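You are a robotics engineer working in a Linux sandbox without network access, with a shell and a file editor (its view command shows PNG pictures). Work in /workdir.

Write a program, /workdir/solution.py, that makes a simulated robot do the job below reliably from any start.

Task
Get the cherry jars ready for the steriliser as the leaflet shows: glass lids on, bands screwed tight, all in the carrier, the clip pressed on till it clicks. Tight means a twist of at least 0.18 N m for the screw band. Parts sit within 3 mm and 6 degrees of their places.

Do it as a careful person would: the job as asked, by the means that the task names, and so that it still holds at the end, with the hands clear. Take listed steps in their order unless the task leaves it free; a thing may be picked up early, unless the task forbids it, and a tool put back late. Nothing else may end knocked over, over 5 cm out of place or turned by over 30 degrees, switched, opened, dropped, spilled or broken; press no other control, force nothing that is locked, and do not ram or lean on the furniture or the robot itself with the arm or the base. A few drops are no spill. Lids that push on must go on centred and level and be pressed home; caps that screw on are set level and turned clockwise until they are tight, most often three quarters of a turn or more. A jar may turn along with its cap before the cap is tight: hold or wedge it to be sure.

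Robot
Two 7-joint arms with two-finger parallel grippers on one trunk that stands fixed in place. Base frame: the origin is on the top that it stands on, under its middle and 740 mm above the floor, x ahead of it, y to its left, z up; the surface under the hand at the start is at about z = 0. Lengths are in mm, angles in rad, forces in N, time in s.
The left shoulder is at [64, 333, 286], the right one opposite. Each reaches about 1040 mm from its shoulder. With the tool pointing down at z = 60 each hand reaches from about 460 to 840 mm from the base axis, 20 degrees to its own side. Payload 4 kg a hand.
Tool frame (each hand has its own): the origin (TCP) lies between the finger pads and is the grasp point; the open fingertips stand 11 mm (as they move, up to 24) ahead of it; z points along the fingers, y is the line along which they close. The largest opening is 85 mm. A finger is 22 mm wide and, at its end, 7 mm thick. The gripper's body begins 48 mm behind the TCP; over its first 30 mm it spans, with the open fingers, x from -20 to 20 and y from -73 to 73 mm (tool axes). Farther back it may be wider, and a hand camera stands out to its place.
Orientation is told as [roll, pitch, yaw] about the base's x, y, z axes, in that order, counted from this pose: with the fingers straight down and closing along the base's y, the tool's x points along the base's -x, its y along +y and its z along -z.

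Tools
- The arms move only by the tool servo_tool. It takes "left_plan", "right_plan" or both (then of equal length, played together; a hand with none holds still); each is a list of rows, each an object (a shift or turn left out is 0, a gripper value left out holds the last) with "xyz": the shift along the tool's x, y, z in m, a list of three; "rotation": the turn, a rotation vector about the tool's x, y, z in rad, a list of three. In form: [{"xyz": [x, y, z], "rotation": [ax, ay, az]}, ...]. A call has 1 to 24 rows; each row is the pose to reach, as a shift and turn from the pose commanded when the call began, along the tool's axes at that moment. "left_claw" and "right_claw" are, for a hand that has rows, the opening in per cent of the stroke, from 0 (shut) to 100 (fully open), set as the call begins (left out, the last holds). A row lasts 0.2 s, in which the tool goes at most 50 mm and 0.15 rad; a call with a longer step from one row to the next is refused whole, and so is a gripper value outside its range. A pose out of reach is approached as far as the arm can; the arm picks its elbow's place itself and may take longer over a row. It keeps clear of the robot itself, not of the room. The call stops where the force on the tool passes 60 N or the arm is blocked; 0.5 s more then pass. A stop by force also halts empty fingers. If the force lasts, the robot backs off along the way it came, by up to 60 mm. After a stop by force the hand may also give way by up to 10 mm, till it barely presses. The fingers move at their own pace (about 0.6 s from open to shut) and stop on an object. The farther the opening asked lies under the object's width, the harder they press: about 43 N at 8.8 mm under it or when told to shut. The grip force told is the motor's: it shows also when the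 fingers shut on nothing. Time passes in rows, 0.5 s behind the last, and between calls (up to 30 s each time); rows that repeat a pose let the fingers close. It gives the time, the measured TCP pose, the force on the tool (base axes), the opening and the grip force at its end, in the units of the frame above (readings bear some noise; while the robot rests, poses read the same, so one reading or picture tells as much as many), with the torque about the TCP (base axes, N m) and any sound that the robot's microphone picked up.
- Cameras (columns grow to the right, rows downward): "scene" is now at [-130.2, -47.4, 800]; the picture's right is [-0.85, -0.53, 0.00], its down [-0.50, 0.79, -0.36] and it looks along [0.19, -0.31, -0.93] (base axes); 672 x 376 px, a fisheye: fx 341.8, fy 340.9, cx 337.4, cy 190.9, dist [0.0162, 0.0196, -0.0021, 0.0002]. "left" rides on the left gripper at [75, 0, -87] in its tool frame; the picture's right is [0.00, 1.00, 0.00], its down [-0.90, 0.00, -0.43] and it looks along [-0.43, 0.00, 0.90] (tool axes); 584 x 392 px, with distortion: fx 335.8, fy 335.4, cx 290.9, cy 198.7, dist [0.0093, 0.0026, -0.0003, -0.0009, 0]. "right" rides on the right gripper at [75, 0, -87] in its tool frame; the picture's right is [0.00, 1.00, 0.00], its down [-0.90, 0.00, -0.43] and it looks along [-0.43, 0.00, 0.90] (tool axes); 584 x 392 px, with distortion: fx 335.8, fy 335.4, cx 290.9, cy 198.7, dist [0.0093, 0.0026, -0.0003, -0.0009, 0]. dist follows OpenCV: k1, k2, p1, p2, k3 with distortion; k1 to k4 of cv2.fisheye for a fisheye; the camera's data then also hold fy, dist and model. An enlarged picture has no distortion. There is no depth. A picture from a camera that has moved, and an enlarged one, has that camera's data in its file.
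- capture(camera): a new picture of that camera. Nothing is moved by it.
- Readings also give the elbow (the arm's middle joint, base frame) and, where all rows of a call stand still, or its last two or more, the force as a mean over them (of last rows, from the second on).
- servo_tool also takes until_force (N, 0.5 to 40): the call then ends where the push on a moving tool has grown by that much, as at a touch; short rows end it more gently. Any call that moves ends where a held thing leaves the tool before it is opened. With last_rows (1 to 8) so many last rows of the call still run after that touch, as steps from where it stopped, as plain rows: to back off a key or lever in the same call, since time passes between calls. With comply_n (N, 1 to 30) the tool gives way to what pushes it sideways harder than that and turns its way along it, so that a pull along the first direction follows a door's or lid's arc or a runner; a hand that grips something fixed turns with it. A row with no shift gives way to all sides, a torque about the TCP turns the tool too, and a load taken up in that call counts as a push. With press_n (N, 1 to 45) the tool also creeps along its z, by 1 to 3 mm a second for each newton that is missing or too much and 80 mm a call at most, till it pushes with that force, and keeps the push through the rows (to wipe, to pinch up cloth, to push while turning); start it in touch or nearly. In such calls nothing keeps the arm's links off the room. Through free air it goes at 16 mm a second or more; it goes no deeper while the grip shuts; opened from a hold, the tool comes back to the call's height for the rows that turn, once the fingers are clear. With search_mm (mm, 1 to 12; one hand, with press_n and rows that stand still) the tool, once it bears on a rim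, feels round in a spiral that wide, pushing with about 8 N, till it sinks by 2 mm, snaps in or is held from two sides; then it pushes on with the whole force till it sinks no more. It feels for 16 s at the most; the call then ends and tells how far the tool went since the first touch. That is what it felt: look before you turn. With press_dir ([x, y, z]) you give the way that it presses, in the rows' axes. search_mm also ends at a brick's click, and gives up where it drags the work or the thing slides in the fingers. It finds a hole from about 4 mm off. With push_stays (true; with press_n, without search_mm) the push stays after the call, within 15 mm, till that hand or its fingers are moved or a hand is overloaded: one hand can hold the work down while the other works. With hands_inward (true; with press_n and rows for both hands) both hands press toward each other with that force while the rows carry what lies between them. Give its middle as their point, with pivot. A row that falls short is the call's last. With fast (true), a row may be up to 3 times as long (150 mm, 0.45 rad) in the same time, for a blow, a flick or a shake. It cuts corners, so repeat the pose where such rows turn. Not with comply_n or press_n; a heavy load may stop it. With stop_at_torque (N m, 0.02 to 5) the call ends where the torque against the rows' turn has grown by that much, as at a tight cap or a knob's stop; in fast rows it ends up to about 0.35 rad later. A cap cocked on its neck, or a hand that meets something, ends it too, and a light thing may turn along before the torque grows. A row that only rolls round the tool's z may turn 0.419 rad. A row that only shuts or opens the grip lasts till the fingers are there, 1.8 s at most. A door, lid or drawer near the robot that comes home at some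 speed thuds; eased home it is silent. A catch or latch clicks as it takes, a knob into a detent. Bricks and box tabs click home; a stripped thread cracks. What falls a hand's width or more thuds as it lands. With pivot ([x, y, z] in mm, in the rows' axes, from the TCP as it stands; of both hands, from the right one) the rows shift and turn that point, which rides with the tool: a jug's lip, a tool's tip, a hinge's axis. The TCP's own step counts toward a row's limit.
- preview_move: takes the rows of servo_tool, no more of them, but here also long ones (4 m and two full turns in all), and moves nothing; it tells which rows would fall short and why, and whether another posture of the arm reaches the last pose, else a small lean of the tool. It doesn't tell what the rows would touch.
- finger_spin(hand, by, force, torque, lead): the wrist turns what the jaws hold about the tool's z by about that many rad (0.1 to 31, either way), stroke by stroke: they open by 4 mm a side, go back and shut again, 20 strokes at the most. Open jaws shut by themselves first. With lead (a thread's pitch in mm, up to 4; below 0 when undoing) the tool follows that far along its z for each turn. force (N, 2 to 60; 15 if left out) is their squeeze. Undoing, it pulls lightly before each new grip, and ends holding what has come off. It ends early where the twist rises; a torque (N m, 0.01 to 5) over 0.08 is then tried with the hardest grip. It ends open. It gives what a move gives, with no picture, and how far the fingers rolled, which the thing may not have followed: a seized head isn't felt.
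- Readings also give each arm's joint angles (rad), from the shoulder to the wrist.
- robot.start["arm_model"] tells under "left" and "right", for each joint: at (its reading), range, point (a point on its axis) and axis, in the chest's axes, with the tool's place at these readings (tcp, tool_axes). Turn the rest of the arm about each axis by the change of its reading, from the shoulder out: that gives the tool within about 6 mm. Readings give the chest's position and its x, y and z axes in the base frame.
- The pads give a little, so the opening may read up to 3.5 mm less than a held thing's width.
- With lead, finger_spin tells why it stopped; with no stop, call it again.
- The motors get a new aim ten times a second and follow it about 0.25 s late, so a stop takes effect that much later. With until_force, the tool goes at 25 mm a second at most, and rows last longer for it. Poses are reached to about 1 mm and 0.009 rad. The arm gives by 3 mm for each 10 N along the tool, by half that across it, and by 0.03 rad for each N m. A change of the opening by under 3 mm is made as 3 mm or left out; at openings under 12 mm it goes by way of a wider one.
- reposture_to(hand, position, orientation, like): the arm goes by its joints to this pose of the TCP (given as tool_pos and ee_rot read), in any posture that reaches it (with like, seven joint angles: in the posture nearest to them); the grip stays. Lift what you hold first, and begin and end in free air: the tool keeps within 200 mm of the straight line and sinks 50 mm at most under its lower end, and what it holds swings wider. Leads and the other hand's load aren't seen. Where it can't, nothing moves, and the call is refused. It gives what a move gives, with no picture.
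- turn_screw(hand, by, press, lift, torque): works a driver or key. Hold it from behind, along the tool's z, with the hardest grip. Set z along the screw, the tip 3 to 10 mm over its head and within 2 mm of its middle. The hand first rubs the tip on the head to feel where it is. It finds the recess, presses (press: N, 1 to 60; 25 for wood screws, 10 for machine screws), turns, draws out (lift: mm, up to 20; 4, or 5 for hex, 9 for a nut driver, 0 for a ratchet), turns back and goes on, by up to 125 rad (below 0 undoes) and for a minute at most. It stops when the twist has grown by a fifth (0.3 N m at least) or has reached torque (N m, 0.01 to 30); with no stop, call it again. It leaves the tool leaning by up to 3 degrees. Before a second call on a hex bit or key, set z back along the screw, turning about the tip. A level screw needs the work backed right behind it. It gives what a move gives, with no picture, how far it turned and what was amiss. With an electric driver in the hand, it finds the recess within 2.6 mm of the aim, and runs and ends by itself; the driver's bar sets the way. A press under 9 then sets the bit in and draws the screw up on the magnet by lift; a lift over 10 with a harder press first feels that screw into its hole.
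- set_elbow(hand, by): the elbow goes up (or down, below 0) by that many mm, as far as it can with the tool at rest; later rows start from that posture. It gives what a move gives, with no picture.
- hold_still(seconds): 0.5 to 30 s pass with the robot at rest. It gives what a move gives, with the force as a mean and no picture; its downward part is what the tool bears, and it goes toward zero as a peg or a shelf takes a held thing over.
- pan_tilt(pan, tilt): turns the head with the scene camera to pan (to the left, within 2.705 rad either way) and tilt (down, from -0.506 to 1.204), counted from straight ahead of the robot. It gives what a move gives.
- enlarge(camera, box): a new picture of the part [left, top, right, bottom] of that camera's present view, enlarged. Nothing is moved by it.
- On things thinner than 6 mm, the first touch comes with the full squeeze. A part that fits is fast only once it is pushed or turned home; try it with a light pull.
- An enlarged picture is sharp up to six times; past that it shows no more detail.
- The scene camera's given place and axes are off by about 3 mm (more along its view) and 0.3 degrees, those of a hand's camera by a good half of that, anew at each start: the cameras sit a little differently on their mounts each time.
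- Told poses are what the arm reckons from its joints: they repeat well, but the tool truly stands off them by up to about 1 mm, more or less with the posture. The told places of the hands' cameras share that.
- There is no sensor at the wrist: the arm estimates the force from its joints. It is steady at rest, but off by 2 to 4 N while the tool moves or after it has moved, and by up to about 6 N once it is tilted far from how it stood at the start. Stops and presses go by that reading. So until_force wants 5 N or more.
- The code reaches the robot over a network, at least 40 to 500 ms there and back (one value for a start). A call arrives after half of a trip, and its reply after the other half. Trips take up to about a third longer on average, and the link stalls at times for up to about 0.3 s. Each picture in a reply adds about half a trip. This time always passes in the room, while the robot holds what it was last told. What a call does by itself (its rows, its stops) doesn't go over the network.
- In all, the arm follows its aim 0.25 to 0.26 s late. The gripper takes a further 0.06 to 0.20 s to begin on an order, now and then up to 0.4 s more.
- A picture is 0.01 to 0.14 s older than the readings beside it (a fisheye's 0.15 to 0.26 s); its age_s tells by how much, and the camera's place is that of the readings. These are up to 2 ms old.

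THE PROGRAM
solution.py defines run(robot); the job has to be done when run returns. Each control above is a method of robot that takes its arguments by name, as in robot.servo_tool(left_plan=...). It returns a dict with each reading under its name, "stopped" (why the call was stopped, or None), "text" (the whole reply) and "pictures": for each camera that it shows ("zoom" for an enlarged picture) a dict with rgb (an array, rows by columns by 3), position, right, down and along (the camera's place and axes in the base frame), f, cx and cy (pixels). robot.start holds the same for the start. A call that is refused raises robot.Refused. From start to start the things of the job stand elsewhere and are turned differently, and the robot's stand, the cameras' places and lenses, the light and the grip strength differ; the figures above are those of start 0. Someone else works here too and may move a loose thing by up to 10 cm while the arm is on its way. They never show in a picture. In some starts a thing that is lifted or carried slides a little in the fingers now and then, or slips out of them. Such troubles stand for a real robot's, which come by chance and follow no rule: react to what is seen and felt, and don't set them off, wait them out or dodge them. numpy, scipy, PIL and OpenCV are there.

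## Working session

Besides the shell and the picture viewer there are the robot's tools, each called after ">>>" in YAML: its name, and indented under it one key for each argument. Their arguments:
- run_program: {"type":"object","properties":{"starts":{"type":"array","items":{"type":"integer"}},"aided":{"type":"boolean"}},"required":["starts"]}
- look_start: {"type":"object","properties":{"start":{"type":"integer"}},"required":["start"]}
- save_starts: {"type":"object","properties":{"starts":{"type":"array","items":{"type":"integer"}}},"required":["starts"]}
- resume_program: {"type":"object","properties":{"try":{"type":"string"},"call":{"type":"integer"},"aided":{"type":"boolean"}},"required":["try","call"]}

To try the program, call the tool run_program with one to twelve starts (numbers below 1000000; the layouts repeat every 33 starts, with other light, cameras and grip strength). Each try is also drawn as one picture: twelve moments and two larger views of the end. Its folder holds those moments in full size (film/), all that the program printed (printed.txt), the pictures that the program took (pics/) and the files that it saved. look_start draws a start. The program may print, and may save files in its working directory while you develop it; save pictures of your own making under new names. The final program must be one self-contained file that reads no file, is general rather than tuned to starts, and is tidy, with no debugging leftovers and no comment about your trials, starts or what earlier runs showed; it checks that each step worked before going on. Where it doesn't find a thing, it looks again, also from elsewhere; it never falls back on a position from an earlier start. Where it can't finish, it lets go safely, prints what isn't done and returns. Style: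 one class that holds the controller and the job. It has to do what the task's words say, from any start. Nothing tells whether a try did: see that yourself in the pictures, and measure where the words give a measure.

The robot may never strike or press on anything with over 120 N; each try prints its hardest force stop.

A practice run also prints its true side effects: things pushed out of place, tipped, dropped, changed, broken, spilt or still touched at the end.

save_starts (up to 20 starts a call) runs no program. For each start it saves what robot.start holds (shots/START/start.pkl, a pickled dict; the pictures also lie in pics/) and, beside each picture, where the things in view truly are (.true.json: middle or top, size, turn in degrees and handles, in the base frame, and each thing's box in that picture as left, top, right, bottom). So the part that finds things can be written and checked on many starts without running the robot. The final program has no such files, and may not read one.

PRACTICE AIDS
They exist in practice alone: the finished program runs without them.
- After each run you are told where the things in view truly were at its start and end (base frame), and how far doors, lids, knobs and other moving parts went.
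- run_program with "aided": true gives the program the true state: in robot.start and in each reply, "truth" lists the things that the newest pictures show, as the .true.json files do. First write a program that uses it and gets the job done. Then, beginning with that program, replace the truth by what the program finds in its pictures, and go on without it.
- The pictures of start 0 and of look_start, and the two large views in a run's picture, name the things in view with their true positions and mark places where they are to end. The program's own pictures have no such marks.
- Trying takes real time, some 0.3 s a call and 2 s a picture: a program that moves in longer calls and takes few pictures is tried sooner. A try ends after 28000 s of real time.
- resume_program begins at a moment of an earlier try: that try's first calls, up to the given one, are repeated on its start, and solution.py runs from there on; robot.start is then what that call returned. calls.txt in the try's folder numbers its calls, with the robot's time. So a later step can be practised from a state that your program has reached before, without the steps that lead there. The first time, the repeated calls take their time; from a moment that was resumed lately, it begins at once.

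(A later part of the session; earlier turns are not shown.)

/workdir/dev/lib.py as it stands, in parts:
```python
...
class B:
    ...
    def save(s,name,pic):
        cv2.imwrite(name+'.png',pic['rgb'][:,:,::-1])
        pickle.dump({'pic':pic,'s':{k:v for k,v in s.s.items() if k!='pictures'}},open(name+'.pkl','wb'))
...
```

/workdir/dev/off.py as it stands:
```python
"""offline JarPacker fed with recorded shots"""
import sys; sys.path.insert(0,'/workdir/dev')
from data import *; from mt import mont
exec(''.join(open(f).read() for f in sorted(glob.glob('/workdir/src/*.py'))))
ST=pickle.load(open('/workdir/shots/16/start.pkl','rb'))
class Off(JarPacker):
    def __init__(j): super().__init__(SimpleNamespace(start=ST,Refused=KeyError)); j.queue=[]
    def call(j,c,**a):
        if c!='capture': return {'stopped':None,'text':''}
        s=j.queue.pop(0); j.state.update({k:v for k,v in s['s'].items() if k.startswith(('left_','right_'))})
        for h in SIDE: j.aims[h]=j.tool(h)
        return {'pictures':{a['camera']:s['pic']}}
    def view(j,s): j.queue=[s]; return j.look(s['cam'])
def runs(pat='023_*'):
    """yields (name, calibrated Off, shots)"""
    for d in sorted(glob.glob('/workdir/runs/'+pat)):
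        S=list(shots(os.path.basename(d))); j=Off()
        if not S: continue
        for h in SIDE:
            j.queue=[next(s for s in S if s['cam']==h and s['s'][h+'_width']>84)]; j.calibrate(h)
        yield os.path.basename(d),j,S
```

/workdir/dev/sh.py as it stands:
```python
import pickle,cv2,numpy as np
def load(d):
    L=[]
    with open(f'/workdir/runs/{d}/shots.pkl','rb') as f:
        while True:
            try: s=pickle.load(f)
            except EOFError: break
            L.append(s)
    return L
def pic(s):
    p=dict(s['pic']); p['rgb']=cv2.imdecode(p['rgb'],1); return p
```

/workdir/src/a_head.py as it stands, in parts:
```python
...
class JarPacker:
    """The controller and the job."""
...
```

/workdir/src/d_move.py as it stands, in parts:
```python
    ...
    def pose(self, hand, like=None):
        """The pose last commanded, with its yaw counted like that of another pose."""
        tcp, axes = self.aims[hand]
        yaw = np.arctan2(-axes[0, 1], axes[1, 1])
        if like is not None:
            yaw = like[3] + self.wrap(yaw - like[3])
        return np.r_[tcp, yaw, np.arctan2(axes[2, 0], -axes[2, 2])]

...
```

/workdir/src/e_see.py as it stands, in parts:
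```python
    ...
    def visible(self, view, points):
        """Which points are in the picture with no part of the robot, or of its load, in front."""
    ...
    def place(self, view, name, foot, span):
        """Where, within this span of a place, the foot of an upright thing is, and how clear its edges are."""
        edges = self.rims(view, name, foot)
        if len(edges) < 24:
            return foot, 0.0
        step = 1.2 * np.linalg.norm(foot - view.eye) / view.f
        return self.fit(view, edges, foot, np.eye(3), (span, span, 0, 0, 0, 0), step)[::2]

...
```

```bash
cd /workdir && cat dev/log.py; sed -n 60,175p runs/035_start184/log.txt | cut -c1-260
```

```text
# ---- development logging ----
import pickle, sys, time as _time
NM={'cherry jar':'jar','glass lid':'lid','screw band':'band','spring clip':'clip'}
class Logged(JarPacker):
    def __init__(self,robot):
        self.log=open('log.txt','w'); self.n=0; self.truth=[]; self.shots=[]
        if 'arm_model' not in robot.start: robot.start['arm_model']=pickle.load(open('/workdir/shots/16/start.pkl','rb'))['arm_model']
        super().__init__(robot)
    def say(self,*a): print(*a,file=self.log,flush=True)
    def call(self,control,**a):
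        f=sys._getframe(1); names=[]
        while f and len(names)<7: names.append(f.f_code.co_name); f=f.f_back
        names='<'.join(n for n in names if n not in('<genexpr>','run','<module>','_run_code','follow','move','f','call'))
        self.n+=1
        try: r=super().call(control,**a)
        except self.robot.Refused as e:
            self.say(self.n,names,control,'REFUSED',e); self.n-=0; raise
        if r.get('truth'): self.truth=r['truth']
        h=a.get('hand') or ('left' if 'left_plan' in a else 'right' if 'right_plan' in a else None)
        ex=[l.split(';')[0][:160] for l in r['text'].split('\n') if l and not l.startswith(('left_','right_','time','chest','head','left joints','right joints','stops so far'))]
        op={k:(round(v,1) if isinstance(v,float) else v) for k,v in a.items() if not k.endswith('_plan') and k not in('hand','position','like','orientation')}
        if control=='capture':
            p=dict(r['pictures'][a['camera']]); p['rgb']=cv2.imencode('.jpg',p['rgb'],[1,96])[1]
            pickle.dump(dict(n=self.n,who=names,cam=a['camera'],pic=p,truth=r.get('truth'),s={k:v for k,v in self.state.items() if k not in('pictures','arm_model','truth','text')}),open('shots.pkl','ab'))
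            self.say(self.n,names,'PIC',a['camera'])
        elif h and control!='preview_move':
            s=self.state; self.say(self.n,f"{s['time']:.0f}s",names,h[0].upper(),len(a.get(h+'_plan',[])),op,s[h+'_tool_pos'],s[h+'_ee_rot'],'F',s[h+'_force'],'Tz',s[h+'_wrist_torque'][2],s[OTHER[h]+'_wrist_torque'][2],'w',s[h+'_width'],'q3',s[h+'_joint angles'][2],ex or '')
        else: self.say(self.n,names,control,op,ex)
        return r
    def tr(self,*names):
        return [(t['name'].split()[-1],t['centre'],t['yaw'],t['tilt']) for t in self.truth if NM.get(t['name']) in names]
def run(robot):
    Dev(robot).run()
44 86s swing<travel<park<send<approach R 0 {} [233.7, -690.4, 429.6] [-0.002, 0.002, 2.019] F [-0.7, -0.4, -0.3] Tz 0.04 -0.01 w 64.4 q3 0.031 
45 90s swing<travel<send<approach<fetch L 0 {} [312.1, 348.6, 398.3] [-0.033, -0.155, -2.976] F [2.5, 0.9, -1.1] Tz 0.07 0.06 w 85.3 q3 -0.206 
46 94s swing<travel<send<approach<fetch L 0 {} [124.5, 249.5, 350.5] [-0.136, -0.288, 2.358] F [1.9, -0.5, -0.2] Tz 0.03 0.05 w 85.3 q3 -0.065 
47 99s swing<travel<send<approach<fetch L 0 {} [-121.1, 296.4, 200.1] [-0.002, -0.333, 0.524] F [-0.1, -1.1, 1.4] Tz 0.16 0.05 w 85.3 q3 -0.079 
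48 reachable<approach<fetch preview_move {} ['every row is in reach']
49 100s sight<fetch L 2 {'left_claw': 84.7} [-121.3, 296.4, 128.8] [-0.002, -0.337, 0.523] F [0.2, 0.0, 2.1] Tz 0.09 0.04 w 72.4 q3 -0.154 
50 look<sight<fetch PIC left
SPOT sight jar ok con 0.52 col 0.87 moved [1.9, -3.4] true ([-0.8, -0.5, 0.0], 0, -154.0)
SPOT sight jar ok con 0.48 col 0.65 moved [1.2, -4.7] true ([-1.7, -0.1, 0.0], 0, 133.0)
RESULT sight jar 
51 101s take<fetch L 1 {'left_claw': 84.7} [-119.7, 293.1, 129.5] [-0.002, -0.333, 0.526] F [-0.2, 1.4, 1.4] Tz 0.07 0.06 w 72.4 q3 -0.15 
52 105s feel<take L 14 {'until_force': 8} [-118.9, 293.6, 50.4] [-0.002, -0.335, 0.523] F [0.1, -0.3, 2.3] Tz 0.26 0.03 w 72.4 q3 -0.143 
53 107s grip<take<fetch L 1 {'left_claw': 0.0} [-119.2, 293.4, 50.6] [0.002, -0.33, 0.524] F [0.1, -0.5, 1.6] Tz 0.08 0.04 w 51.8 q3 -0.147 
RESULT take jar 
54 110s put<fetch L 14 {} [98.9, 127.7, 178.2] [0.0, -0.335, 1.11] F [0.0, -0.6, -1.9] Tz 0.17 0.05 w 51.5 q3 0.422 
55 look<aim<put<fetch PIC left
HELD jar (-1.8, 'true', ([-0.3, -0.7, -0.8], 0, -122.0))
CARRIER ([0.08, -0.21, 0.01], 5.8, 'true', ([-0.7, -1.1, 0.5], 0, 125.0))
56 reachable<aim<put<fetch preview_move {} ['every row is in reach']
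57 112s aim<put<fetch L 1 {} [109.3, 148.8, 178.3] [0.0, -0.295, 1.111] F [-0.5, -0.9, -2.3] Tz -0.02 0.05 w 51.5 q3 0.433 
58 118s feel<seat<put L 24 {'until_force': 8} [109.8, 148.6, 55.5] [0.0, -0.297, 1.112] F [0.3, 0.3, -1.5] Tz 0.09 0.04 w 51.5 q3 0.36 ['stopped in row 23 (left hand): the force on the tool changed by as much as was asked']
RESULT seat 
59 120s grip<put<fetch L 1 {'left_claw': 75.3} [109.8, 148.7, 55.6] [0.0, -0.297, 1.112] F [0.3, -0.1, 0.7] Tz 0.03 0.03 w 63.7 q3 0.36 
60 120s rise<put<fetch L 2 {} [109.4, 149.1, 145.4] [0.0, -0.293, 1.111] F [-1.2, -0.1, -1.3] Tz -0.03 0.04 w 63.7 q3 0.415 
61 look<confirm<put<fetch PIC left
SPOT confirm mouth ok con 0.53 col 0.65 moved [0.0, -0.7] true ([-1.2, -0.6, 0.0], 0, -123.0)
RESULT confirm 
RESULT put jar 
EVENT survey fetch
62 126s rise<travel<park<survey<survey L 1 {} [110.0, 148.9, 175.5] [0.0, -0.293, 1.111] F [0.2, -0.9, -1.2] Tz 0.04 0.06 w 63.7 q3 0.407 
63 131s swing<travel<park<survey<survey L 0 {} [348.5, 280.3, 355.7] [0.318, -0.058, 2.918] F [0.5, -1.0, -0.3] Tz -0.18 0.06 w 63.7 q3 0.51 
64 135s swing<travel<park<survey<survey L 0 {} [233.6, 690.3, 429.9] [0.003, -0.005, -2.023] F [0.6, -1.4, -1.0] Tz -0.02 0.06 w 63.7 q3 0.04 
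65 136s grip<survey<survey<fetch L 1 {'left_claw': 100.0} [233.8, 690.1, 430.1] [0.0, 0.005, -2.025] F [0.5, -1.7, -1.3] Tz 0.04 0.03 w 85.3 q3 0.04 
66 137s grip<survey<survey<fetch R 1 {'right_claw': 100.0} [234.1, -690.2, 429.7] [-0.002, 0.002, 2.019] F [-0.7, -0.3, -0.3] Tz 0.04 0.04 w 85.3 q3 0.031 
67 look<survey<survey<fetch PIC left
68 look<survey<survey<fetch PIC right
69 look_round<survey<survey<fetch pan_tilt {'pan': -1.4, 'tilt': 1.2} []
70 look<look_round<survey<survey<fetch PIC scene
71 look_round<survey<survey<fetch pan_tilt {'pan': 0.0, 'tilt': 1.0} []
72 look<look_round<survey<survey<fetch PIC scene
73 look_round<survey<survey<fetch pan_tilt {'pan': 1.4, 'tilt': 1.2} []
74 look<look_round<survey<survey<fetch PIC scene
TABLE 5 5s car [148.73 177.08  -0.42] [('band', [310.0, -139.0], 0.8), ('band', [268.0, 22.0], 0.8), ('band', [290.0, -258.0], 0.69), ('jar', [-88.0, 395.0], 0.6), ('clip', [414.0, -73.0], 0.52), ('lid', [150.0, -273.0], 0.49), ('lid', [167.0, -153.0], 0.47), 
75 154s swing<travel<send<survey<survey R 0 {} [441.8, -447.5, 429.8] [0.0, -0.003, 2.838] F [-0.1, 0.0, -0.1] Tz 0.02 0.04 w 85.3 q3 -0.044 
76 look<survey<survey<fetch PIC right
77 look_round<survey<survey<fetch pan_tilt {'pan': -1.4, 'tilt': 1.2} []
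78 look<look_round<survey<survey<fetch PIC scene
79 look_round<survey<survey<fetch pan_tilt {'pan': 0.0, 'tilt': 1.0} []
80 look<look_round<survey<survey<fetch PIC scene
81 look_round<survey<survey<fetch pan_tilt {'pan': 1.4, 'tilt': 1.2} []
82 look<look_round<survey<survey<fetch PIC scene
TABLE 9 8s car [148.73 177.08  -0.42] [('band', [311.0, -141.0], 0.8), ('band', [268.0, 22.0], 0.8), ('band', [287.0, -257.0], 0.76), ('clip', [409.0, -69.0], 0.63), ('jar', [-89.0, 395.0], 0.61), ('lid', [149.0, -273.0], 0.51), ('lid', [85.0, -160.0], 0.49), 
83 172s swing<travel<park<send<survey R 0 {} [233.5, -690.3, 430.0] [-0.005, -0.002, 2.021] F [1.0, 1.0, -1.3] Tz -0.08 0.03 w 85.3 q3 0.065 
84 176s swing<travel<send<survey<survey L 0 {} [442.5, 447.6, 429.9] [0.004, 0.002, -2.845] F [0.1, -0.3, 0.2] Tz 0.12 -0.07 w 85.3 q3 -0.038 
85 look<survey<survey<fetch PIC left
86 look_round<survey<survey<fetch pan_tilt {'pan': -1.4, 'tilt': 1.2} []
87 look<look_round<survey<survey<fetch PIC scene
88 look_round<survey<survey<fetch pan_tilt {'pan': 0.0, 'tilt': 1.0} []
89 look<look_round<survey<survey<fetch PIC scene
90 look_round<survey<survey<fetch pan_tilt {'pan': 1.4, 'tilt': 1.2} []
91 look<look_round<survey<survey<fetch PIC scene
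TABLE 13 14s car [148.73 177.08  -0.42] [('band', [266.0, 23.0], 0.81), ('band', [310.0, -139.0], 0.8), ('band', [287.0, -257.0], 0.76), ('clip', [409.0, -69.0], 0.63), ('jar', [-88.0, 395.0], 0.62), ('lid', [89.0, -162.0], 0.52), ('lid', [149.0, -273.0], 0.51
ODD []
92 203s swing<travel<send<approach<fetch L 0 {} [274.5, 115.4, 402.0] [0.014, -0.056, 2.472] F [1.4, 0.4, -0.1] Tz -0.06 -0.07 w 85.3 q3 -0.209 
93 208s swing<travel<send<approach<fetch L 0 {} [-3.6, 138.5, 359.6] [0.051, -0.119, 1.499] F [2.0, -1.3, 0.2] Tz 0.11 -0.06 w 85.3 q3 0.037 
94 211s swing<travel<send<approach<fetch L 0 {} [-91.1, 391.9, 199.8] [0.002, -0.701, 0.784] F [0.7, -0.9, 1.8] Tz 0.26 -0.06 w 85.3 q3 -0.077 
95 reachable<approach<fetch preview_move {} ["left hand would fall short: row 17, 18, 19, 20, 21 (row 17: the arm would meet the robot's body"]
96 212s swing<travel<send<approach<fetch L 0 {} [-91.6, 391.6, 199.8] [0.002, -0.7, 0.785] F [0.6, -1.1, 1.7] Tz 0.26 -0.07 w 85.3 q3 -0.077 
97 reachable<approach<fetch preview_move {} ['every row is in reach']
98 213s sight<fetch L 2 {'left_claw': 84.7} [-91.1, 392.3, 115.5] [0.003, -0.703, 0.785] F [1.0, 0.5, 1.5] Tz 0.13 -0.06 w 72.4 q3 -0.215 
99 look<sight<fetch PIC left
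SPOT sight jar NONE con 0.41 col 0.68 moved [0.5, -3.7] true ([-1.4, -0.7, 0.0], 0, 133.0)
EVENT fail sight jar 
EVENT survey start_over
100 214s rise<travel<park<survey<survey L 2 {} [-91.8, 391.8, 174.8] [0.004, -0.696, 0.784] F [0.0, 0.1, -0.4] Tz -0.03 -0.06 w 72.4 q3 -0.237 
101 219s swing<travel<park<survey<survey L 0 {} [-28.0, 133.7, 300.7] [0.255, -0.001, 1.925] F [-1.4, 1.0, -1.9] Tz -0.1 -0.06 w 72.4 q3 -0.278 
102 223s swing<travel<park<survey<survey L 0 {} [341.7, 220.9, 381.8] [0.169, 0.014, 3.051] F [-0.8, -1.0, -0.6] Tz -0.13 -0.06 w 72.4 q3 -0.066 
103 227s swing<travel<park<survey<survey L 0 {} [233.9, 690.6, 430.1] [0.001, -0.003, -2.019] F [2.2, -1.7, 1.0] Tz -0.13 -0.11 w 72.4 q3 0.037 
104 228s grip<survey<survey<start_over<fetch L 1 {'left_claw': 100.0} [234.2, 690.5, 429.9] [0.001, -0.003, -2.021] F [2.2, -1.7, 1.0] Tz -0.14 -0.1 w 85.3 q3 0.037 
105 228s grip<survey<survey<start_over<fetch R 1 {'right_claw': 100.0} [233.8, -690.0, 430.1] [-0.004, -0.002, 2.023] F [1.2, 0.8, -1.0] Tz -0.11 -0.14 w 85.3 q3 0.065 
106 look<survey<survey<start_over<fetch PIC left
107 look<survey<survey<start_over<fetch PIC right
108 look_round<survey<survey<start_over<fetch pan_tilt {'pan': -1.4, 'tilt': 1.2} []
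109 look<look_round<survey<survey<start_over<fetch PIC scene
110 look_round<survey<survey<start_over<fetch pan_tilt {'pan': 0.0, 'tilt': 1.0} []
111 look<look_round<survey<survey<start_over<fetch PIC scene
112 look_round<survey<survey<start_over<fetch pan_tilt {'pan': 1.4, 'tilt': 1.2} []
113 look<look_round<survey<survey<start_over<fetch PIC scene
TABLE 5 5s car [148.73 177.08  -0.42] [('band', [310.0, -139.0], 0.8), ('band', [268.0, 22.0], 0.8), ('band', [290.0, -259.0], 0.7), ('clip', [414.0, -73.0], 0.52), ('lid', [150.0, -273.0], 0.48), ('lid', [167.0, -153.0], 0.47), ('lid', [90.0, -162.0], 0.45), 
ODD []
114 248s swing<travel<send<approach<fetch L 0 {} [318.5, 337.9, 375.7] [0.099, -0.331, -2.843] F [1.9, -0.2, 0.3] Tz -0.08 -0.09 w 85.3 q3 0.023 
115 251s swing<travel<send<approach<fetch L 0 {} [82.9, 201.8, 353.5] [0.126, -0.684, 2.625] F [3.0, 0.1, -3.2] Tz -0.13 -0.1 w 85.3 q3 -0.276 
116 256s swing<travel<send<approach<fetch L 0 {} [-185.5, 305.5, 285.1] [0.389, -0.463, 1.3] F [1.4, -1.0, -2.2] Tz 0.17 -0.1 w 85.3 q3 0.003 
117 258s swing<travel<send<approach<fetch L 0 {} [-91.2, 392.1, 200.0] [-0.002, -0.698, 0.782] F [-0.5, 0.2, 0.7] Tz 0.12 -0.11 w 85.3 q3 -0.08 
118 reachable<approach<fetch preview_move {} ["left hand would fall short: row 17, 18, 19, 20, 21 (row 17: the arm would meet the robot's body"]
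119 265s swing<travel<send<approach<fetch L 0 {} [-36.8, 209.7, 263.3] [0.311, -0.419, 1.899] F [1.4, 0.2, -1.5] Tz -0.02 -0.11 w 85.3 q3 -0.11 
120 272s swing<travel<send<approach<fetch L 0 {} [210.6, 358.5, 279.2] [0.295, -0.37, -2.005] F [0.0, -1.7, 2.3] Tz 0.1 -0.11 w 85.3 q3 0.035 
121 277s swing<travel<send<approach<fetch L 0 {} [-92.9, 395.2, 199.8] [-0.005, -0.553, 0.004] F [0.8, 0.7, 2.9] Tz -0.07 -0.1 w 85.3 q3 0.096 
122 reachable<approach<fetch preview_move {} ['every row is in reach']
123 278s sight<fetch L 2 {'left_claw': 84.7} [-92.5, 395.7, 121.0] [-0.005, -0.557, 0.002] F [0.0, 0.6, 3.7] Tz 0.1 -0.11 w 72.4 q3 0.283 
124 look<sight<fetch PIC left
SPOT sight jar ok con 0.48 col 0.96 moved [1.1, -4.3] true ([-1.6, -0.1, 0.0], 0, 133.0)
SPOT sight band NONE con 0.51 col 0.07 moved [7.1, 20.1] true ([-10.8, -20.7, 0.5], 0, -118.0)
RESULT sight jar 
EVENT survey fetch
125 283s rise<travel<park<survey<survey L 2 {} [-92.9, 395.4, 175.4] [-0.003, -0.546, 0.002] F [0.0, 0.9, -0.1] Tz -0.08 -0.1 w 72.4 q3 0.316 
126 286s swing<travel<park<survey<survey L 0 {} [-110.2, 402.2, 219.3] [-0.166, -0.527, -0.868] F [1.7, 0.1, 1.6] Tz -0.35 -0.11 w 72.4 q3 0.229 
127 289s swing<travel<park<survey<survey L 0 {} [234.8, 689.9, 430.0] [-0.001, -0.002, -2.018] F [-0.1, 0.4, 1.7] Tz -0.22 -0.11 w 72.4 q3 -0.014 
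128 290s grip<survey<survey<fetch L 1 {'left_claw': 100.0} [234.5, 689.9, 430.0] [-0.002, -0.002, -2.026] F [-0.1, 0.1, 1.7] Tz -0.19 -0.11 w 85.3 q3 -0.016 
129 291s grip<survey<survey<fetch R 1 {'right_claw': 100.0} [233.9, -689.9, 430.1] [-0.004, -0.002, 2.023] F [1.4, 0.5, -0.8] Tz -0.11 -0.19 w 85.3 q3 0.065 
130 look<survey<survey<fetch PIC left
131 look<survey<survey<fetch PIC right
132 look_round<survey<survey<fetch pan_tilt {'pan': -1.4, 'tilt': 1.2} []
133 look<look_round<survey<survey<fetch PIC scene
134 look_round<survey<survey<fetch pan_tilt {'pan': 0.0, 'tilt': 1.0} []
135 look<look_round<survey<survey<fetch PIC scene
```

```bash
cd /workdir && grep -n -E "preview|SPOT sight jar|EVENT|RESULT|REFUSED" runs/035_start184/log.txt | cut -c1-220 | sed -n 8,80p; cat /tmp/c7.py; cat dev/mock.py
```

```text
46:RESULT confirm 
47:RESULT put jar 
51:35 reachable<approach<fetch preview_move {} ["right hand would fall short: row 18, 19, 20, 21, 22, 23, 24 (row 18: the arm would meet the robot's body"]
52:36 reachable<approach<fetch preview_move {} ["right hand would fall short: row 20, 21, 22, 23, 24 (row 20: the arm would meet the robot's body"]
53:37 swing<travel<send<approach<fetch reposture_to REFUSED it found no way there; nothing moved
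55:39 swing<travel<send<approach<fetch reposture_to REFUSED it found no way there; nothing moved
57:41 swing<travel<send<approach<fetch reposture_to REFUSED it found no way there; nothing moved
64:48 reachable<approach<fetch preview_move {} ['every row is in reach']
67:SPOT sight jar ok con 0.52 col 0.87 moved [1.9, -3.4] true ([-0.8, -0.5, 0.0], 0, -154.0)
68:SPOT sight jar ok con 0.48 col 0.65 moved [1.2, -4.7] true ([-1.7, -0.1, 0.0], 0, 133.0)
69:RESULT sight jar 
73:RESULT take jar 
78:56 reachable<aim<put<fetch preview_move {} ['every row is in reach']
81:RESULT seat 
86:RESULT confirm 
87:RESULT put jar 
88:EVENT survey fetch
126:95 reachable<approach<fetch preview_move {} ["left hand would fall short: row 17, 18, 19, 20, 21 (row 17: the arm would meet the robot's body"]
128:97 reachable<approach<fetch preview_move {} ['every row is in reach']
131:SPOT sight jar NONE con 0.41 col 0.68 moved [0.5, -3.7] true ([-1.4, -0.7, 0.0], 0, 133.0)
132:EVENT fail sight jar 
133:EVENT survey start_over
154:118 reachable<approach<fetch preview_move {} ["left hand would fall short: row 17, 18, 19, 20, 21 (row 17: the arm would meet the robot's body"]
158:122 reachable<approach<fetch preview_move {} ['every row is in reach']
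161:SPOT sight jar ok con 0.48 col 0.96 moved [1.1, -4.3] true ([-1.6, -0.1, 0.0], 0, 133.0)
163:RESULT sight jar 
164:EVENT survey fetch
202:158 reachable<approach<fetch preview_move {} ['every row is in reach']
205:SPOT sight jar NONE con 0.42 col 0.69 moved [1.6, -3.5] true ([-1.4, -0.5, 0.0], 0, 133.0)
206:EVENT fail sight jar 
207:EVENT survey start_over
228:179 reachable<approach<fetch preview_move {} ["left hand would fall short: row 17, 18, 19, 20, 21 (row 17: the arm would meet the robot's body"]
232:183 reachable<approach<fetch preview_move {} ['every row is in reach']
235:SPOT sight jar ok con 0.49 col 0.96 moved [1.7, -4.5] true ([-1.4, 0.1, 0.0], 0, 133.0)
237:RESULT sight jar 
238:EVENT survey fetch
276:219 reachable<approach<fetch preview_move {} ["left hand would fall short: row 17, 18, 19, 20, 21 (row 17: the arm would meet the robot's body"]
278:221 reachable<approach<fetch preview_move {} ['every row is in reach']
281:SPOT sight jar NONE con 0.40 col 0.67 moved [1.2, -3.5] true ([-1.3, -0.9, 0.0], 0, 133.0)
282:EVENT fail sight jar 
283:EVENT survey start_over
304:242 reachable<approach<fetch preview_move {} ["left hand would fall short: row 17, 18, 19, 20, 21 (row 17: the arm would meet the robot's body"]
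308:246 reachable<approach<fetch preview_move {} ['every row is in reach']
311:SPOT sight jar ok con 0.49 col 0.96 moved [1.1, -4.2] true ([-1.6, 0.2, 0.0], 0, 133.0)
313:RESULT sight jar 
import sys,time; sys.path.insert(0,'/workdir/dev')
from off import *
np.set_printoptions(suppress=True,linewidth=220,precision=0)
j=Off(); vars(j).update(pickle.load(open('/tmp/s184.pkl','rb'))); p=[p for p in j.loose if p.kind=='jar'][0]; C=list(j.clutter)
for top in(999,60):
  j.clutter=[(*c[:3],min(c[3],top) if np.hypot(c[0]+170,c[1]-510)<70 else c[3]) for c in C]
  for at in([-88,395],[-87,391],[-90,388]):
    p.at=np.r_[at,0.]; t0=time.time()
    print(top,at,[(q.hand[0],round(float(q.take[3]),1),float(q.take[4]),'R' if q.goal.ring else 'T',int(q.path[:,2].max())) for q in itertools.islice(j.plan_fetches('jar'),8)],int(time.time()-t0))
"""kinematic mock: runs the whole job with truth perception; reports plans, routes, least margins"""
import sys,time,pickle,json,glob; sys.path.insert(0,'/workdir/dev')
exec(''.join(open(f).read() for f in sorted(glob.glob('/workdir/src/*.py'))))
from plotl import things
NM={'cherry jar':'jar','glass lid':'lid','screw band':'band','spring clip':'clip'}
class Mock(JarPacker):
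    def __init__(j,s,seed=0):
        st=pickle.load(open(f'/workdir/shots/{s}/start.pkl','rb')); super().__init__(SimpleNamespace(start=st,Refused=KeyError)); j.out=[]; j.t=0; j.nrep=0; j.rng=np.random.default_rng(seed)
        for h in SIDE: j.aims[h]=tuple(v[0] for v in j.chain(h,j.joints(h)[None])[2:]); j.setq(h,j.joints(h))
        for t in things(s):
            c=np.array(t['centre']); a=np.radians(t['yaw'])
            if t['name'] in NM: j.loose.append(j.mk(NM[t['name']],c))
            if t['name']=='jar carrier':
                if seed: a=j.rng.uniform(0,7)
                j.set_carrier(np.r_[c[:2],a+np.pi/2])
            if t['name']=='jar leaflet':
                f=a+np.pi/2; d=np.array([np.cos(f),np.sin(f)]); w=np.array([-d[1],d[0]]); j.leaflets+=[(*(c[:2]-96.5*d),f,220),(*(c[:2]-96.5*d+800*w),f,225)]
                j.table=(c[:2]-290*d+400*w,(820,1800),np.degrees(f))
        if s==5: j.loose.append(j.mk('lid',[182,-445]))
        if s==27: j.loose.append(j.mk('lid',[270,-609]))
        if seed:
            for p in j.loose:
                for _ in range(20):
                    n=p.at+np.r_[j.rng.uniform(-60,60,2),0]
                    if j.distance(n[None]+[0,0,5],[p])[0]>KINDS[p.kind].radius+12: p.at=n; break
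        j.clutter=[UNSEEN]
    def mk(j,k,c): return SimpleNamespace(kind=k,shape=k,heading=0.,at=np.r_[c[:2],0.])
    def setq(j,h,q):
        _,_,p,R=j.chain(h,q[None]); j.state.update({h+'_joint angles':q,h+'_tool_pos':p[0],h+'_ee_rot':Rotation.from_matrix(R[0]@DOWN).as_euler('xyz')})
    def call(j,c,**a):
        r={'stopped':None,'text':''}
        if c=='reposture_to': j.t+=2+2*np.abs(j.joints(a['hand'])-a['like']).max(); j.nrep+=1; j.setq(a['hand'],np.array(a['like']))
        if c=='servo_tool':
            h='left' if 'left_plan' in a else 'right'; p,R=j.aims[h]; q=j.joints(h)[None]; last=(np.zeros(3),np.eye(3))
            for row in a[h+'_plan']:
                d=np.array(row.get('xyz',[0,0,0]))*1000; T=Rotation.from_rotvec(row.get('rotation',[0,0,0])).as_matrix(); w=Rotation.from_matrix(last[1].T@T).as_rotvec()
                assert np.linalg.norm(d-last[0])<=50.01 and (np.linalg.norm(w)<=0.15 or (np.linalg.norm(d-last[0])<1e-3 and np.abs(w[:2]).max()<1e-4 and abs(w[2])<0.419)),('step',d-last[0],w); last=(d,T)
                A=R@T; q,e=j.pursue(h,q,np.r_[p+R@d,np.arctan2(-A[0,1],A[1,1]),np.arctan2(A[2,0],-A[2,2])][None],4); j.t+=0.2
                lim=j.arms[h].limits
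                if e[0]>0.02 or (q<lim[:,0]).any() or (q>lim[:,1]).any(): j.out.append('LIMIT:'+sys._getframe(2).f_code.co_name+sys._getframe(3).f_code.co_name); break
            j.t+=0.8; j.setq(h,q[0])
            if h+'_claw' in a: j.state[h+'_width']=a[h+'_claw']*.85 or j.w
            if 'press_n' in a: j.sounds.append('snap')
        return r
    def survey(j,thorough=False):
        for h in SIDE: j.park(h)
        if not j.clutter: j.out.append('SURVEY<'+sys._getframe(1).f_code.co_name)
        j.clutter=[]
    def look(j,c): return None
    def spot(j,v,name,foot,span): return foot
    def spot_carrier(j,v,place,*a): return place
    def spot_held(j,v,hand,name):
        k=KINDS[name]; p,R=j.tool(hand); return p+R[:,2]*k.depth-[0,0,k.nip+3*abs(j.pose(hand)[4])],0.
    def feel(j,h,pose):
        f=sys._getframe(1); n=f.f_code.co_name; d={'seat':14,'press_clip':11}.get(n,0)
        if n=='run_down' and j.state[h+'_width']<40: d=8+6.5*(f.f_locals['attempt']==0)
        super().feel(h,pose+UP*d); return d
    def twist(j,h,o): j.roll(h,2*TIGHT_STROKE); return True
    def take(j,p):
        j.w=KINDS[p.part.kind].width
        j.out.append(('~' if p.goal.foot[2]==0 else '')+f'{p.part.kind[0]}{p.hand[0].upper()}'+(f'{p.take[4]:+.1f}' if p.take[4] else '')+(f'h{p.path[:,2].max():.0f}' if p.path[:,2].max()>225 else '')); return super().take(p)
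    def plan_twists(j,ring,leans):
        for p in super().plan_twists(ring,leans):
            j.out.append(f'T{p.top.hand[0]}{p.top.grip[4] or ""}:{np.round(p.shift).astype(int).tolist() if p.shift[0] else p.shift[2]}/{p.hold.room:.0f}{"-" if p.hold.grip[4]<0 else ""}'); yield p
    def plan_route(j,*a):
        r=super().plan_route(*a)
        if r is None: j.out.append('noroute')
        return r
if __name__=='__main__':
    for s in map(int,sys.argv[1:]):
        t0=time.time(); j=Mock(s%33,s//33); j.run(); print(s,' '.join(j.out),f'| {j.t:.0f}s cpu{time.time()-t0:.0f}',flush=True)
```

```bash
cd /workdir && ls runs/035_start184 runs/035_start184/film | head -40; cat dev/off.py; cat dev/show.py; cat dev/ed.py
```

```text
runs/035_start184:
calls.txt
film
film.png
log.txt
pics
printed.txt
shots.pkl
solution.py

runs/035_start184/film:
00_0s.png
01_49s.png
02_105s.png
03_172s.png
04_234s.png
05_309s.png
06_336s.png
07_384s.png
08_444s.png
09_481s.png
10_532s.png
11_583s.png
"""offline JarPacker fed with recorded shots"""
import sys; sys.path.insert(0,'/workdir/dev')
from data import *; from mt import mont
exec(''.join(open(f).read() for f in sorted(glob.glob('/workdir/src/*.py'))))
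ST=pickle.load(open('/workdir/shots/16/start.pkl','rb'))
class Off(JarPacker):
    def __init__(j): super().__init__(SimpleNamespace(start=ST,Refused=KeyError)); j.queue=[]
    def call(j,c,**a):
        if c!='capture': return {'stopped':None,'text':''}
        s=j.queue.pop(0); j.state.update({k:v for k,v in s['s'].items() if k.startswith(('left_','right_'))})
        for h in SIDE: j.aims[h]=j.tool(h)
        return {'pictures':{a['camera']:s['pic']}}
    def view(j,s): j.queue=[s]; return j.look(s['cam'])
def runs(pat='023_*'):
    """yields (name, calibrated Off, shots)"""
    for d in sorted(glob.glob('/workdir/runs/'+pat)):
        S=list(shots(os.path.basename(d))); j=Off()
        if not S: continue
        for h in SIDE:
            j.queue=[next(s for s in S if s['cam']==h and s['s'][h+'_width']>84)]; j.calibrate(h)
        yield os.path.basename(d),j,S
"""show.py RUN cols w n1 n2 ... : montage of logged pictures (RUN may change by run:n)"""
import sys; sys.path.insert(0,'/workdir/dev')
from data import *; from mt import mont
run,cols,w=sys.argv[1],int(sys.argv[2]),int(sys.argv[3]); ims=[];lab=[]; C={}
for a in sys.argv[4:]:
    if ':' in a: run,a=a.split(':')
    if run not in C: C[run]={s['n']:s for s in load(run)}
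    s=C[run][int(a)]; ims.append(pic(s)['rgb']); lab.append(f"{run[-4:]} {a} {s['who'][5:22]}")
mont(ims,cols,w,labels=lab)
def sub(p,a,b):
    p='/workdir/src/'+p+'.py' if '/' not in p else p
    s=open(p).read(); assert s.count(a)==1,(p,s.count(a),a); open(p,'w').write(s.replace(a,b))
def meth(p,name,new):
    """replace a whole method"""
    import re
    p='/workdir/src/'+p+'.py'; s=open(p).read(); i=s.index('    def '+name+'(')
    m=re.search(r'\n(    def |    @|    # ---|\ndef )',s[i+5:]); k=i+5+m.start()+1 if m else len(s)
    open(p,'w').write(s[:i]+(new.strip('\n')+'\n'+('\n' if m else '') if new else '')+s[k:])
```

```bash
cd /workdir && python dev/show.py 035_start184 3 560 74 91 85 50 99 124
```

```text
(no output)
```

View /workdir/dev/t.jpg

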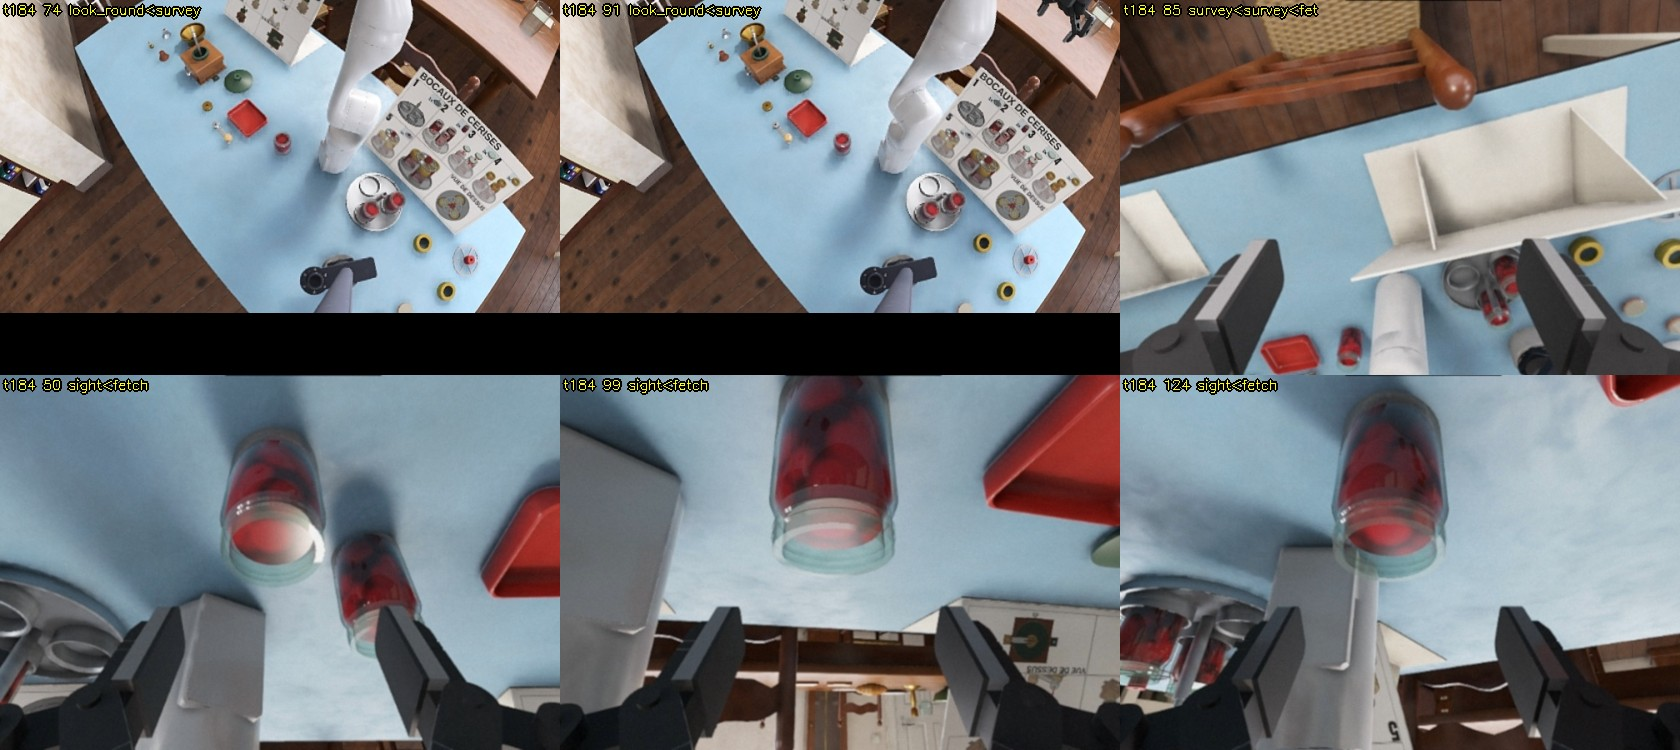

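```bash
cd /workdir && cat dev/data.py; cat > /tmp/fl.py <<'E'
import sys,time; sys.path.insert(0,'/workdir/dev')
from off import *
np.set_printoptions(suppress=True,linewidth=220,precision=2)
base=JarPacker.rims
def mk(r,z0,z1,n):
    def rims(self,view,name,foot,axes=np.eye(3)):
        e=base(self,view,name,foot,axes)
        if name!='jar' or not r: return e
        t=((view.eye-foot)@axes)[:2]; d=np.linalg.norm(t)
        if d<r+20: return e
        a=np.arctan2(t[1],t[0]); b=np.arccos(r/d)
        f=np.array([(r*np.cos(a+s*b),r*np.sin(a+s*b),z,0,0,1) for s in(1,-1) for z in np.linspace(z0,z1,n)])
        return np.vstack([e,f[self.visible(view,foot+f[:,:3]@axes.T)]])
    return rims
V=[(0,0,0,0),(22.7,8,46,14),(23.3,8,46,14),(22.2,8,46,14)]
rows=[]
for pat in('026_*','031_*','032_*','035_*'):
  for name,j,S in runs(pat):
    for s in S:
        if not s['who'].startswith('look<sight') or not s['truth']: continue
        tcp=np.array(s['s'][s['cam']+'_tool_pos']); T=[t for t in s['truth'] if t['name']=='cherry jar' and t['tilt']<3 and np.linalg.norm(np.array(t['centre'][:2])-tcp[:2])<25]
        if not T: continue
        v=j.view(s); ft=np.r_[T[0]['centre'][:2],0.]; row=[j.pose(s['cam'])[4]]
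        tw=(v.eye-ft)[:2]; tw/=np.linalg.norm(tw)
        for a in V:
            Off.rims=mk(*a); f,c=j.place(v,'jar',j.place(v,'jar',ft+[7,-6,0],24)[0],1); e=(f-ft)[:2]; row+=[c,e@tw,np.cross(tw,e)]
        rows.append(row)
R=np.array(rows); np.save('/tmp/fl.npy',R)
for lo,hi in((-1,-.6),(-.6,-.4),(-.4,-.1),(-.1,.1),(.1,.4),(.4,1)):
    m=(R[:,0]>lo)&(R[:,0]<=hi)
    if m.any(): print(lo,hi,m.sum(),'\n mean',R[m,1:].mean(0),'\n min ',R[m,1:].min(0),'\n max ',R[m,1:].max(0))
E
time python /tmp/fl.py 2>&1 | grep -v -i deprec | tail -40
```

```text
"""datasets: every item = dict(pic,truth,who,cam,run,s)"""
import sys,glob,pickle,json,os; sys.path.insert(0,'/workdir/dev')
import numpy as np,cv2
from sh import load,pic
from plotl import things
os.chdir('/workdir')
NM={'cherry jar':'jar','glass lid':'lid','screw band':'band','spring clip':'clip','jar carrier':'carrier'}
H={'jar':78,'lid':14,'band':21,'clip':28,'carrier':113}
def shots(pat='023_*',who=None):
    for d in sorted(glob.glob('/workdir/runs/'+pat)):
        if not os.path.exists(d+'/shots.pkl'): continue
        for s in load(os.path.basename(d)):
            if who and not any(w in s['who'] for w in who): continue
            s['pic']=pic(s); s['run']=os.path.basename(d); yield s
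def starts():
    for k in range(33):
        st=pickle.load(open(f'shots/{k}/start.pkl','rb'))
        for c in('scene','left','right'): yield dict(pic=st['pictures'][c],truth=things(k),who='start',cam=c,run=f's{k}',s=st,n=0)
def surveys():
    for d in sorted(glob.glob('/workdir/runs/021_*')):
        S=pickle.load(open(d+'/survey.pkl','rb'))
        for c,p in S['pics']: yield dict(pic=p,truth=S['truth'],who='survey',cam=c,run=os.path.basename(d),n=0)
def feet(s,name):
    T=s['truth']; T=T.values() if isinstance(T,dict) else T
    return [np.r_[t['centre'][:2],t['centre'][2]-H[name]/2,t['yaw'],t.get('tilt',0)] for t in T if NM.get(t['name'])==name]
def proj(p,P):
    d=(P-np.array(p['position']))@np.array([p['right'],p['down'],p['along']]).T
    x,y,z=d[...,0],d[...,1],d[...,2]; k=p.get('dist',[0]*5)
    if p.get('model')=='fisheye':
        r=np.hypot(x,y)+1e-9; t=np.arctan2(r,z); t2=t*t; s=t*(1+t2*(k[0]+t2*(k[1]+t2*(k[2]+t2*k[3]))))/r; x,y=x*s,y*s
    else:
        z=np.maximum(z,1); x,y=x/z,y/z; r2=np.minimum(x*x+y*y,4); s=1+r2*(k[0]+r2*k[1])
        x,y=x*s+2*k[2]*x*y+k[3]*(r2+2*x*x),y*s+k[2]*(r2+2*y*y)+2*k[3]*x*y
    return np.stack([p['f']*x+p['cx'],p.get('fy',p['f'])*y+p['cy']],-1)
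def samp(im,uv,border=np.nan):
    sh=uv.shape[:-1]; u=uv.reshape(-1,2).astype(np.float32); n=len(u); m=-n%1000
    u=np.pad(u,((0,m),(0,0))).reshape(-1,1000,2)
    o=cv2.remap(im.astype(np.float32),u,None,cv2.INTER_LINEAR,borderMode=cv2.BORDER_CONSTANT,borderValue=(border,)*4)
    return o.reshape(n+m,-1)[:n].reshape(*sh,-1)
def circ(c,r,z,n=48):
    a=np.arange(n)*2*np.pi/n; return np.c_[c[0]+r*np.cos(a),c[1]+r*np.sin(a),np.full(n,c[2]+z)]
  Off.rims=mk(*a); f,c=j.place(v,'jar',j.place(v,'jar',ft+[7,-6,0],24)[0],1); e=(f-ft)[:2]; row+=[c,e@tw,np.cross(tw,e)]
-1 -0.6 6 
 mean [ 0.44 -0.94  0.48  0.48 -0.95  0.51  0.48 -1.04  0.61  0.47 -0.89  0.41] 
 min  [ 0.4  -1.59  0.32  0.44 -1.59  0.32  0.45 -1.7   0.5   0.43 -1.59  0.26] 
 max  [0.51 0.01 0.69 0.52 0.01 0.69 0.53 0.01 0.68 0.5  0.12 0.59]
-0.6 -0.4 4 
 mean [ 0.49 -1.32  0.07  0.51 -1.34  0.07  0.51 -1.39  0.13  0.51 -1.3   0.05] 
 min  [ 0.48 -1.6  -0.16  0.5  -1.6  -0.16  0.5  -1.68 -0.07  0.5  -1.6  -0.15] 
 max  [ 0.53 -0.7   0.2   0.53 -0.7   0.29  0.52 -0.79  0.29  0.53 -0.7   0.2 ]
-0.4 -0.1 11 
 mean [ 0.65 -0.22  0.15  0.63 -0.23  0.17  0.62 -0.27  0.16  0.63 -0.21  0.15] 
 min  [ 0.51 -1.34 -1.38  0.52 -1.34 -1.48  0.52 -1.34 -1.38  0.51 -1.34 -1.38] 
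 max  [0.72 1.35 0.78 0.69 1.4  0.83 0.68 1.35 0.9  0.68 1.35 0.8 ]
-0.1 0.1 40 
 mean [ 0.66  0.04  0.16  0.64  0.04  0.16  0.63 -0.01  0.14  0.63  0.04  0.17] 
 min  [ 0.57 -1.08 -1.13  0.56 -1.08 -1.05  0.55 -1.08 -1.16  0.57 -1.08 -1.26] 
 max  [0.71 1.28 1.42 0.68 1.26 1.42 0.68 1.28 1.5  0.68 1.24 1.49]
0.1 0.4 4 
 mean [ 0.67  0.01 -0.02  0.65  0.01 -0.06  0.64 -0.06 -0.02  0.65  0.01  0.02] 
 min  [ 0.65 -0.27 -0.55  0.63 -0.27 -0.7   0.62 -0.34 -0.7   0.63 -0.34 -0.63] 
 max  [0.7  0.42 0.33 0.67 0.42 0.33 0.67 0.18 0.41 0.67 0.41 0.41]
real	0m29.727s
user	0m30.090s
sys	0m0.713s
```

```bash
cd /workdir && time python /tmp/c7.py; python - <<'E'
import pickle,numpy as np
np.set_printoptions(suppress=True,linewidth=200,precision=0)
d=pickle.load(open('/tmp/s184.pkl','rb')); print(d.keys()); print(np.array(d['clutter'])); print(d['leaflets'])
E
```

```text
999 [-88, 395] [('l', 0.8, -0.7, 'T', 280)] 2
999 [-87, 391] [('l', 0.8, -0.7, 'T', 280), ('l', 0.8, -0.55, 'T', 350)] 3
999 [-90, 388] [('l', 0.8, -0.7, 'T', 280), ('l', 0.8, -0.55, 'T', 350), ('l', 0.8, -0.55, 'T', 350)] 3
60 [-88, 395] [('l', 0.8, -0.7, 'T', 280), ('l', 5.8, -0.3, 'T', 350), ('l', 5.8, -0.3, 'T', 350), ('l', 6.0, -0.3, 'T', 350), ('l', 6.0, -0.3, 'T', 350), ('l', 5.8, -0.3, 'T', 280), ('l', 5.8, -0.3, 'T', 350), ('l', 5.8, -0.3, 'T', 350)] 5
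60 [-87, 391] [('l', 6.0, -0.55, 'T', 350), ('l', 0.8, -0.7, 'T', 280), ('l', 6.0, -0.3, 'T', 350), ('l', 6.0, -0.3, 'T', 350), ('l', 6.0, -0.3, 'T', 350), ('l', 6.0, -0.3, 'T', 350), ('l', 6.0, -0.3, 'T', 280), ('l', 5.8, -0.3, 'T', 350)] 4
60 [-90, 388] [('l', 6.0, -0.55, 'T', 350), ('l', 0.8, -0.7, 'T', 280), ('l', 6.0, -0.3, 'T', 350), ('l', 6.0, -0.3, 'T', 350), ('l', 6.0, -0.3, 'T', 350), ('l', 6.0, -0.3, 'T', 350), ('l', 6.0, -0.3, 'T', 350), ('l', 6.0, -0.3, 'T', 350)] 5
dict_keys(['loose', 'clutter', 'leaflets', 'table', 'carrier', 'rings'])
[[-310.  820.   90.  240.]
 [-350.  990.   70.  110.]
 [-170.  530.   66.  210.]
 [-320.  910.   54.  160.]
 [-190.  690.   52.   80.]
 [-310.  730.   44.  240.]
 [-270.  740.   34.  240.]
 [-470.  870.   34.   80.]
 [-380.  870.   34.  170.]
 [-240.  470.   32.   60.]
 [-300.  600.   32.   50.]
 [-240.  760.   32.  150.]
 [-480.  900.   32.   50.]
 [-190.  470.   22.  200.]
 [-260.  490.   22.   40.]
 [-120.  490.   22.   90.]
 [-270.  510.   22.   20.]
 [-110.  510.   22.   50.]
 [-230.  550.   22.   70.]
 [-150.  660.   22.   70.]
 [-350.  740.   22.  170.]
 [-370.  900.   22.  140.]
 [-370.  920.   22.  120.]
 [-540.  950.   22.   40.]
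 [-540.  970.   22.   30.]
 [-470.  990.   22.   30.]
 [-390. 1050.   22.   20.]]
[[np.float64(-122.54189905243953), np.float64(895.828378081774), np.float64(0.5575411631655224), np.float64(235.0)], [np.float64(280.57342057064056), np.float64(192.62283267902188), np.float64(0.5575411631655224), np.float64(225.0)]]
real	0m24.127s
user	0m24.290s
sys	0m0.028s
```

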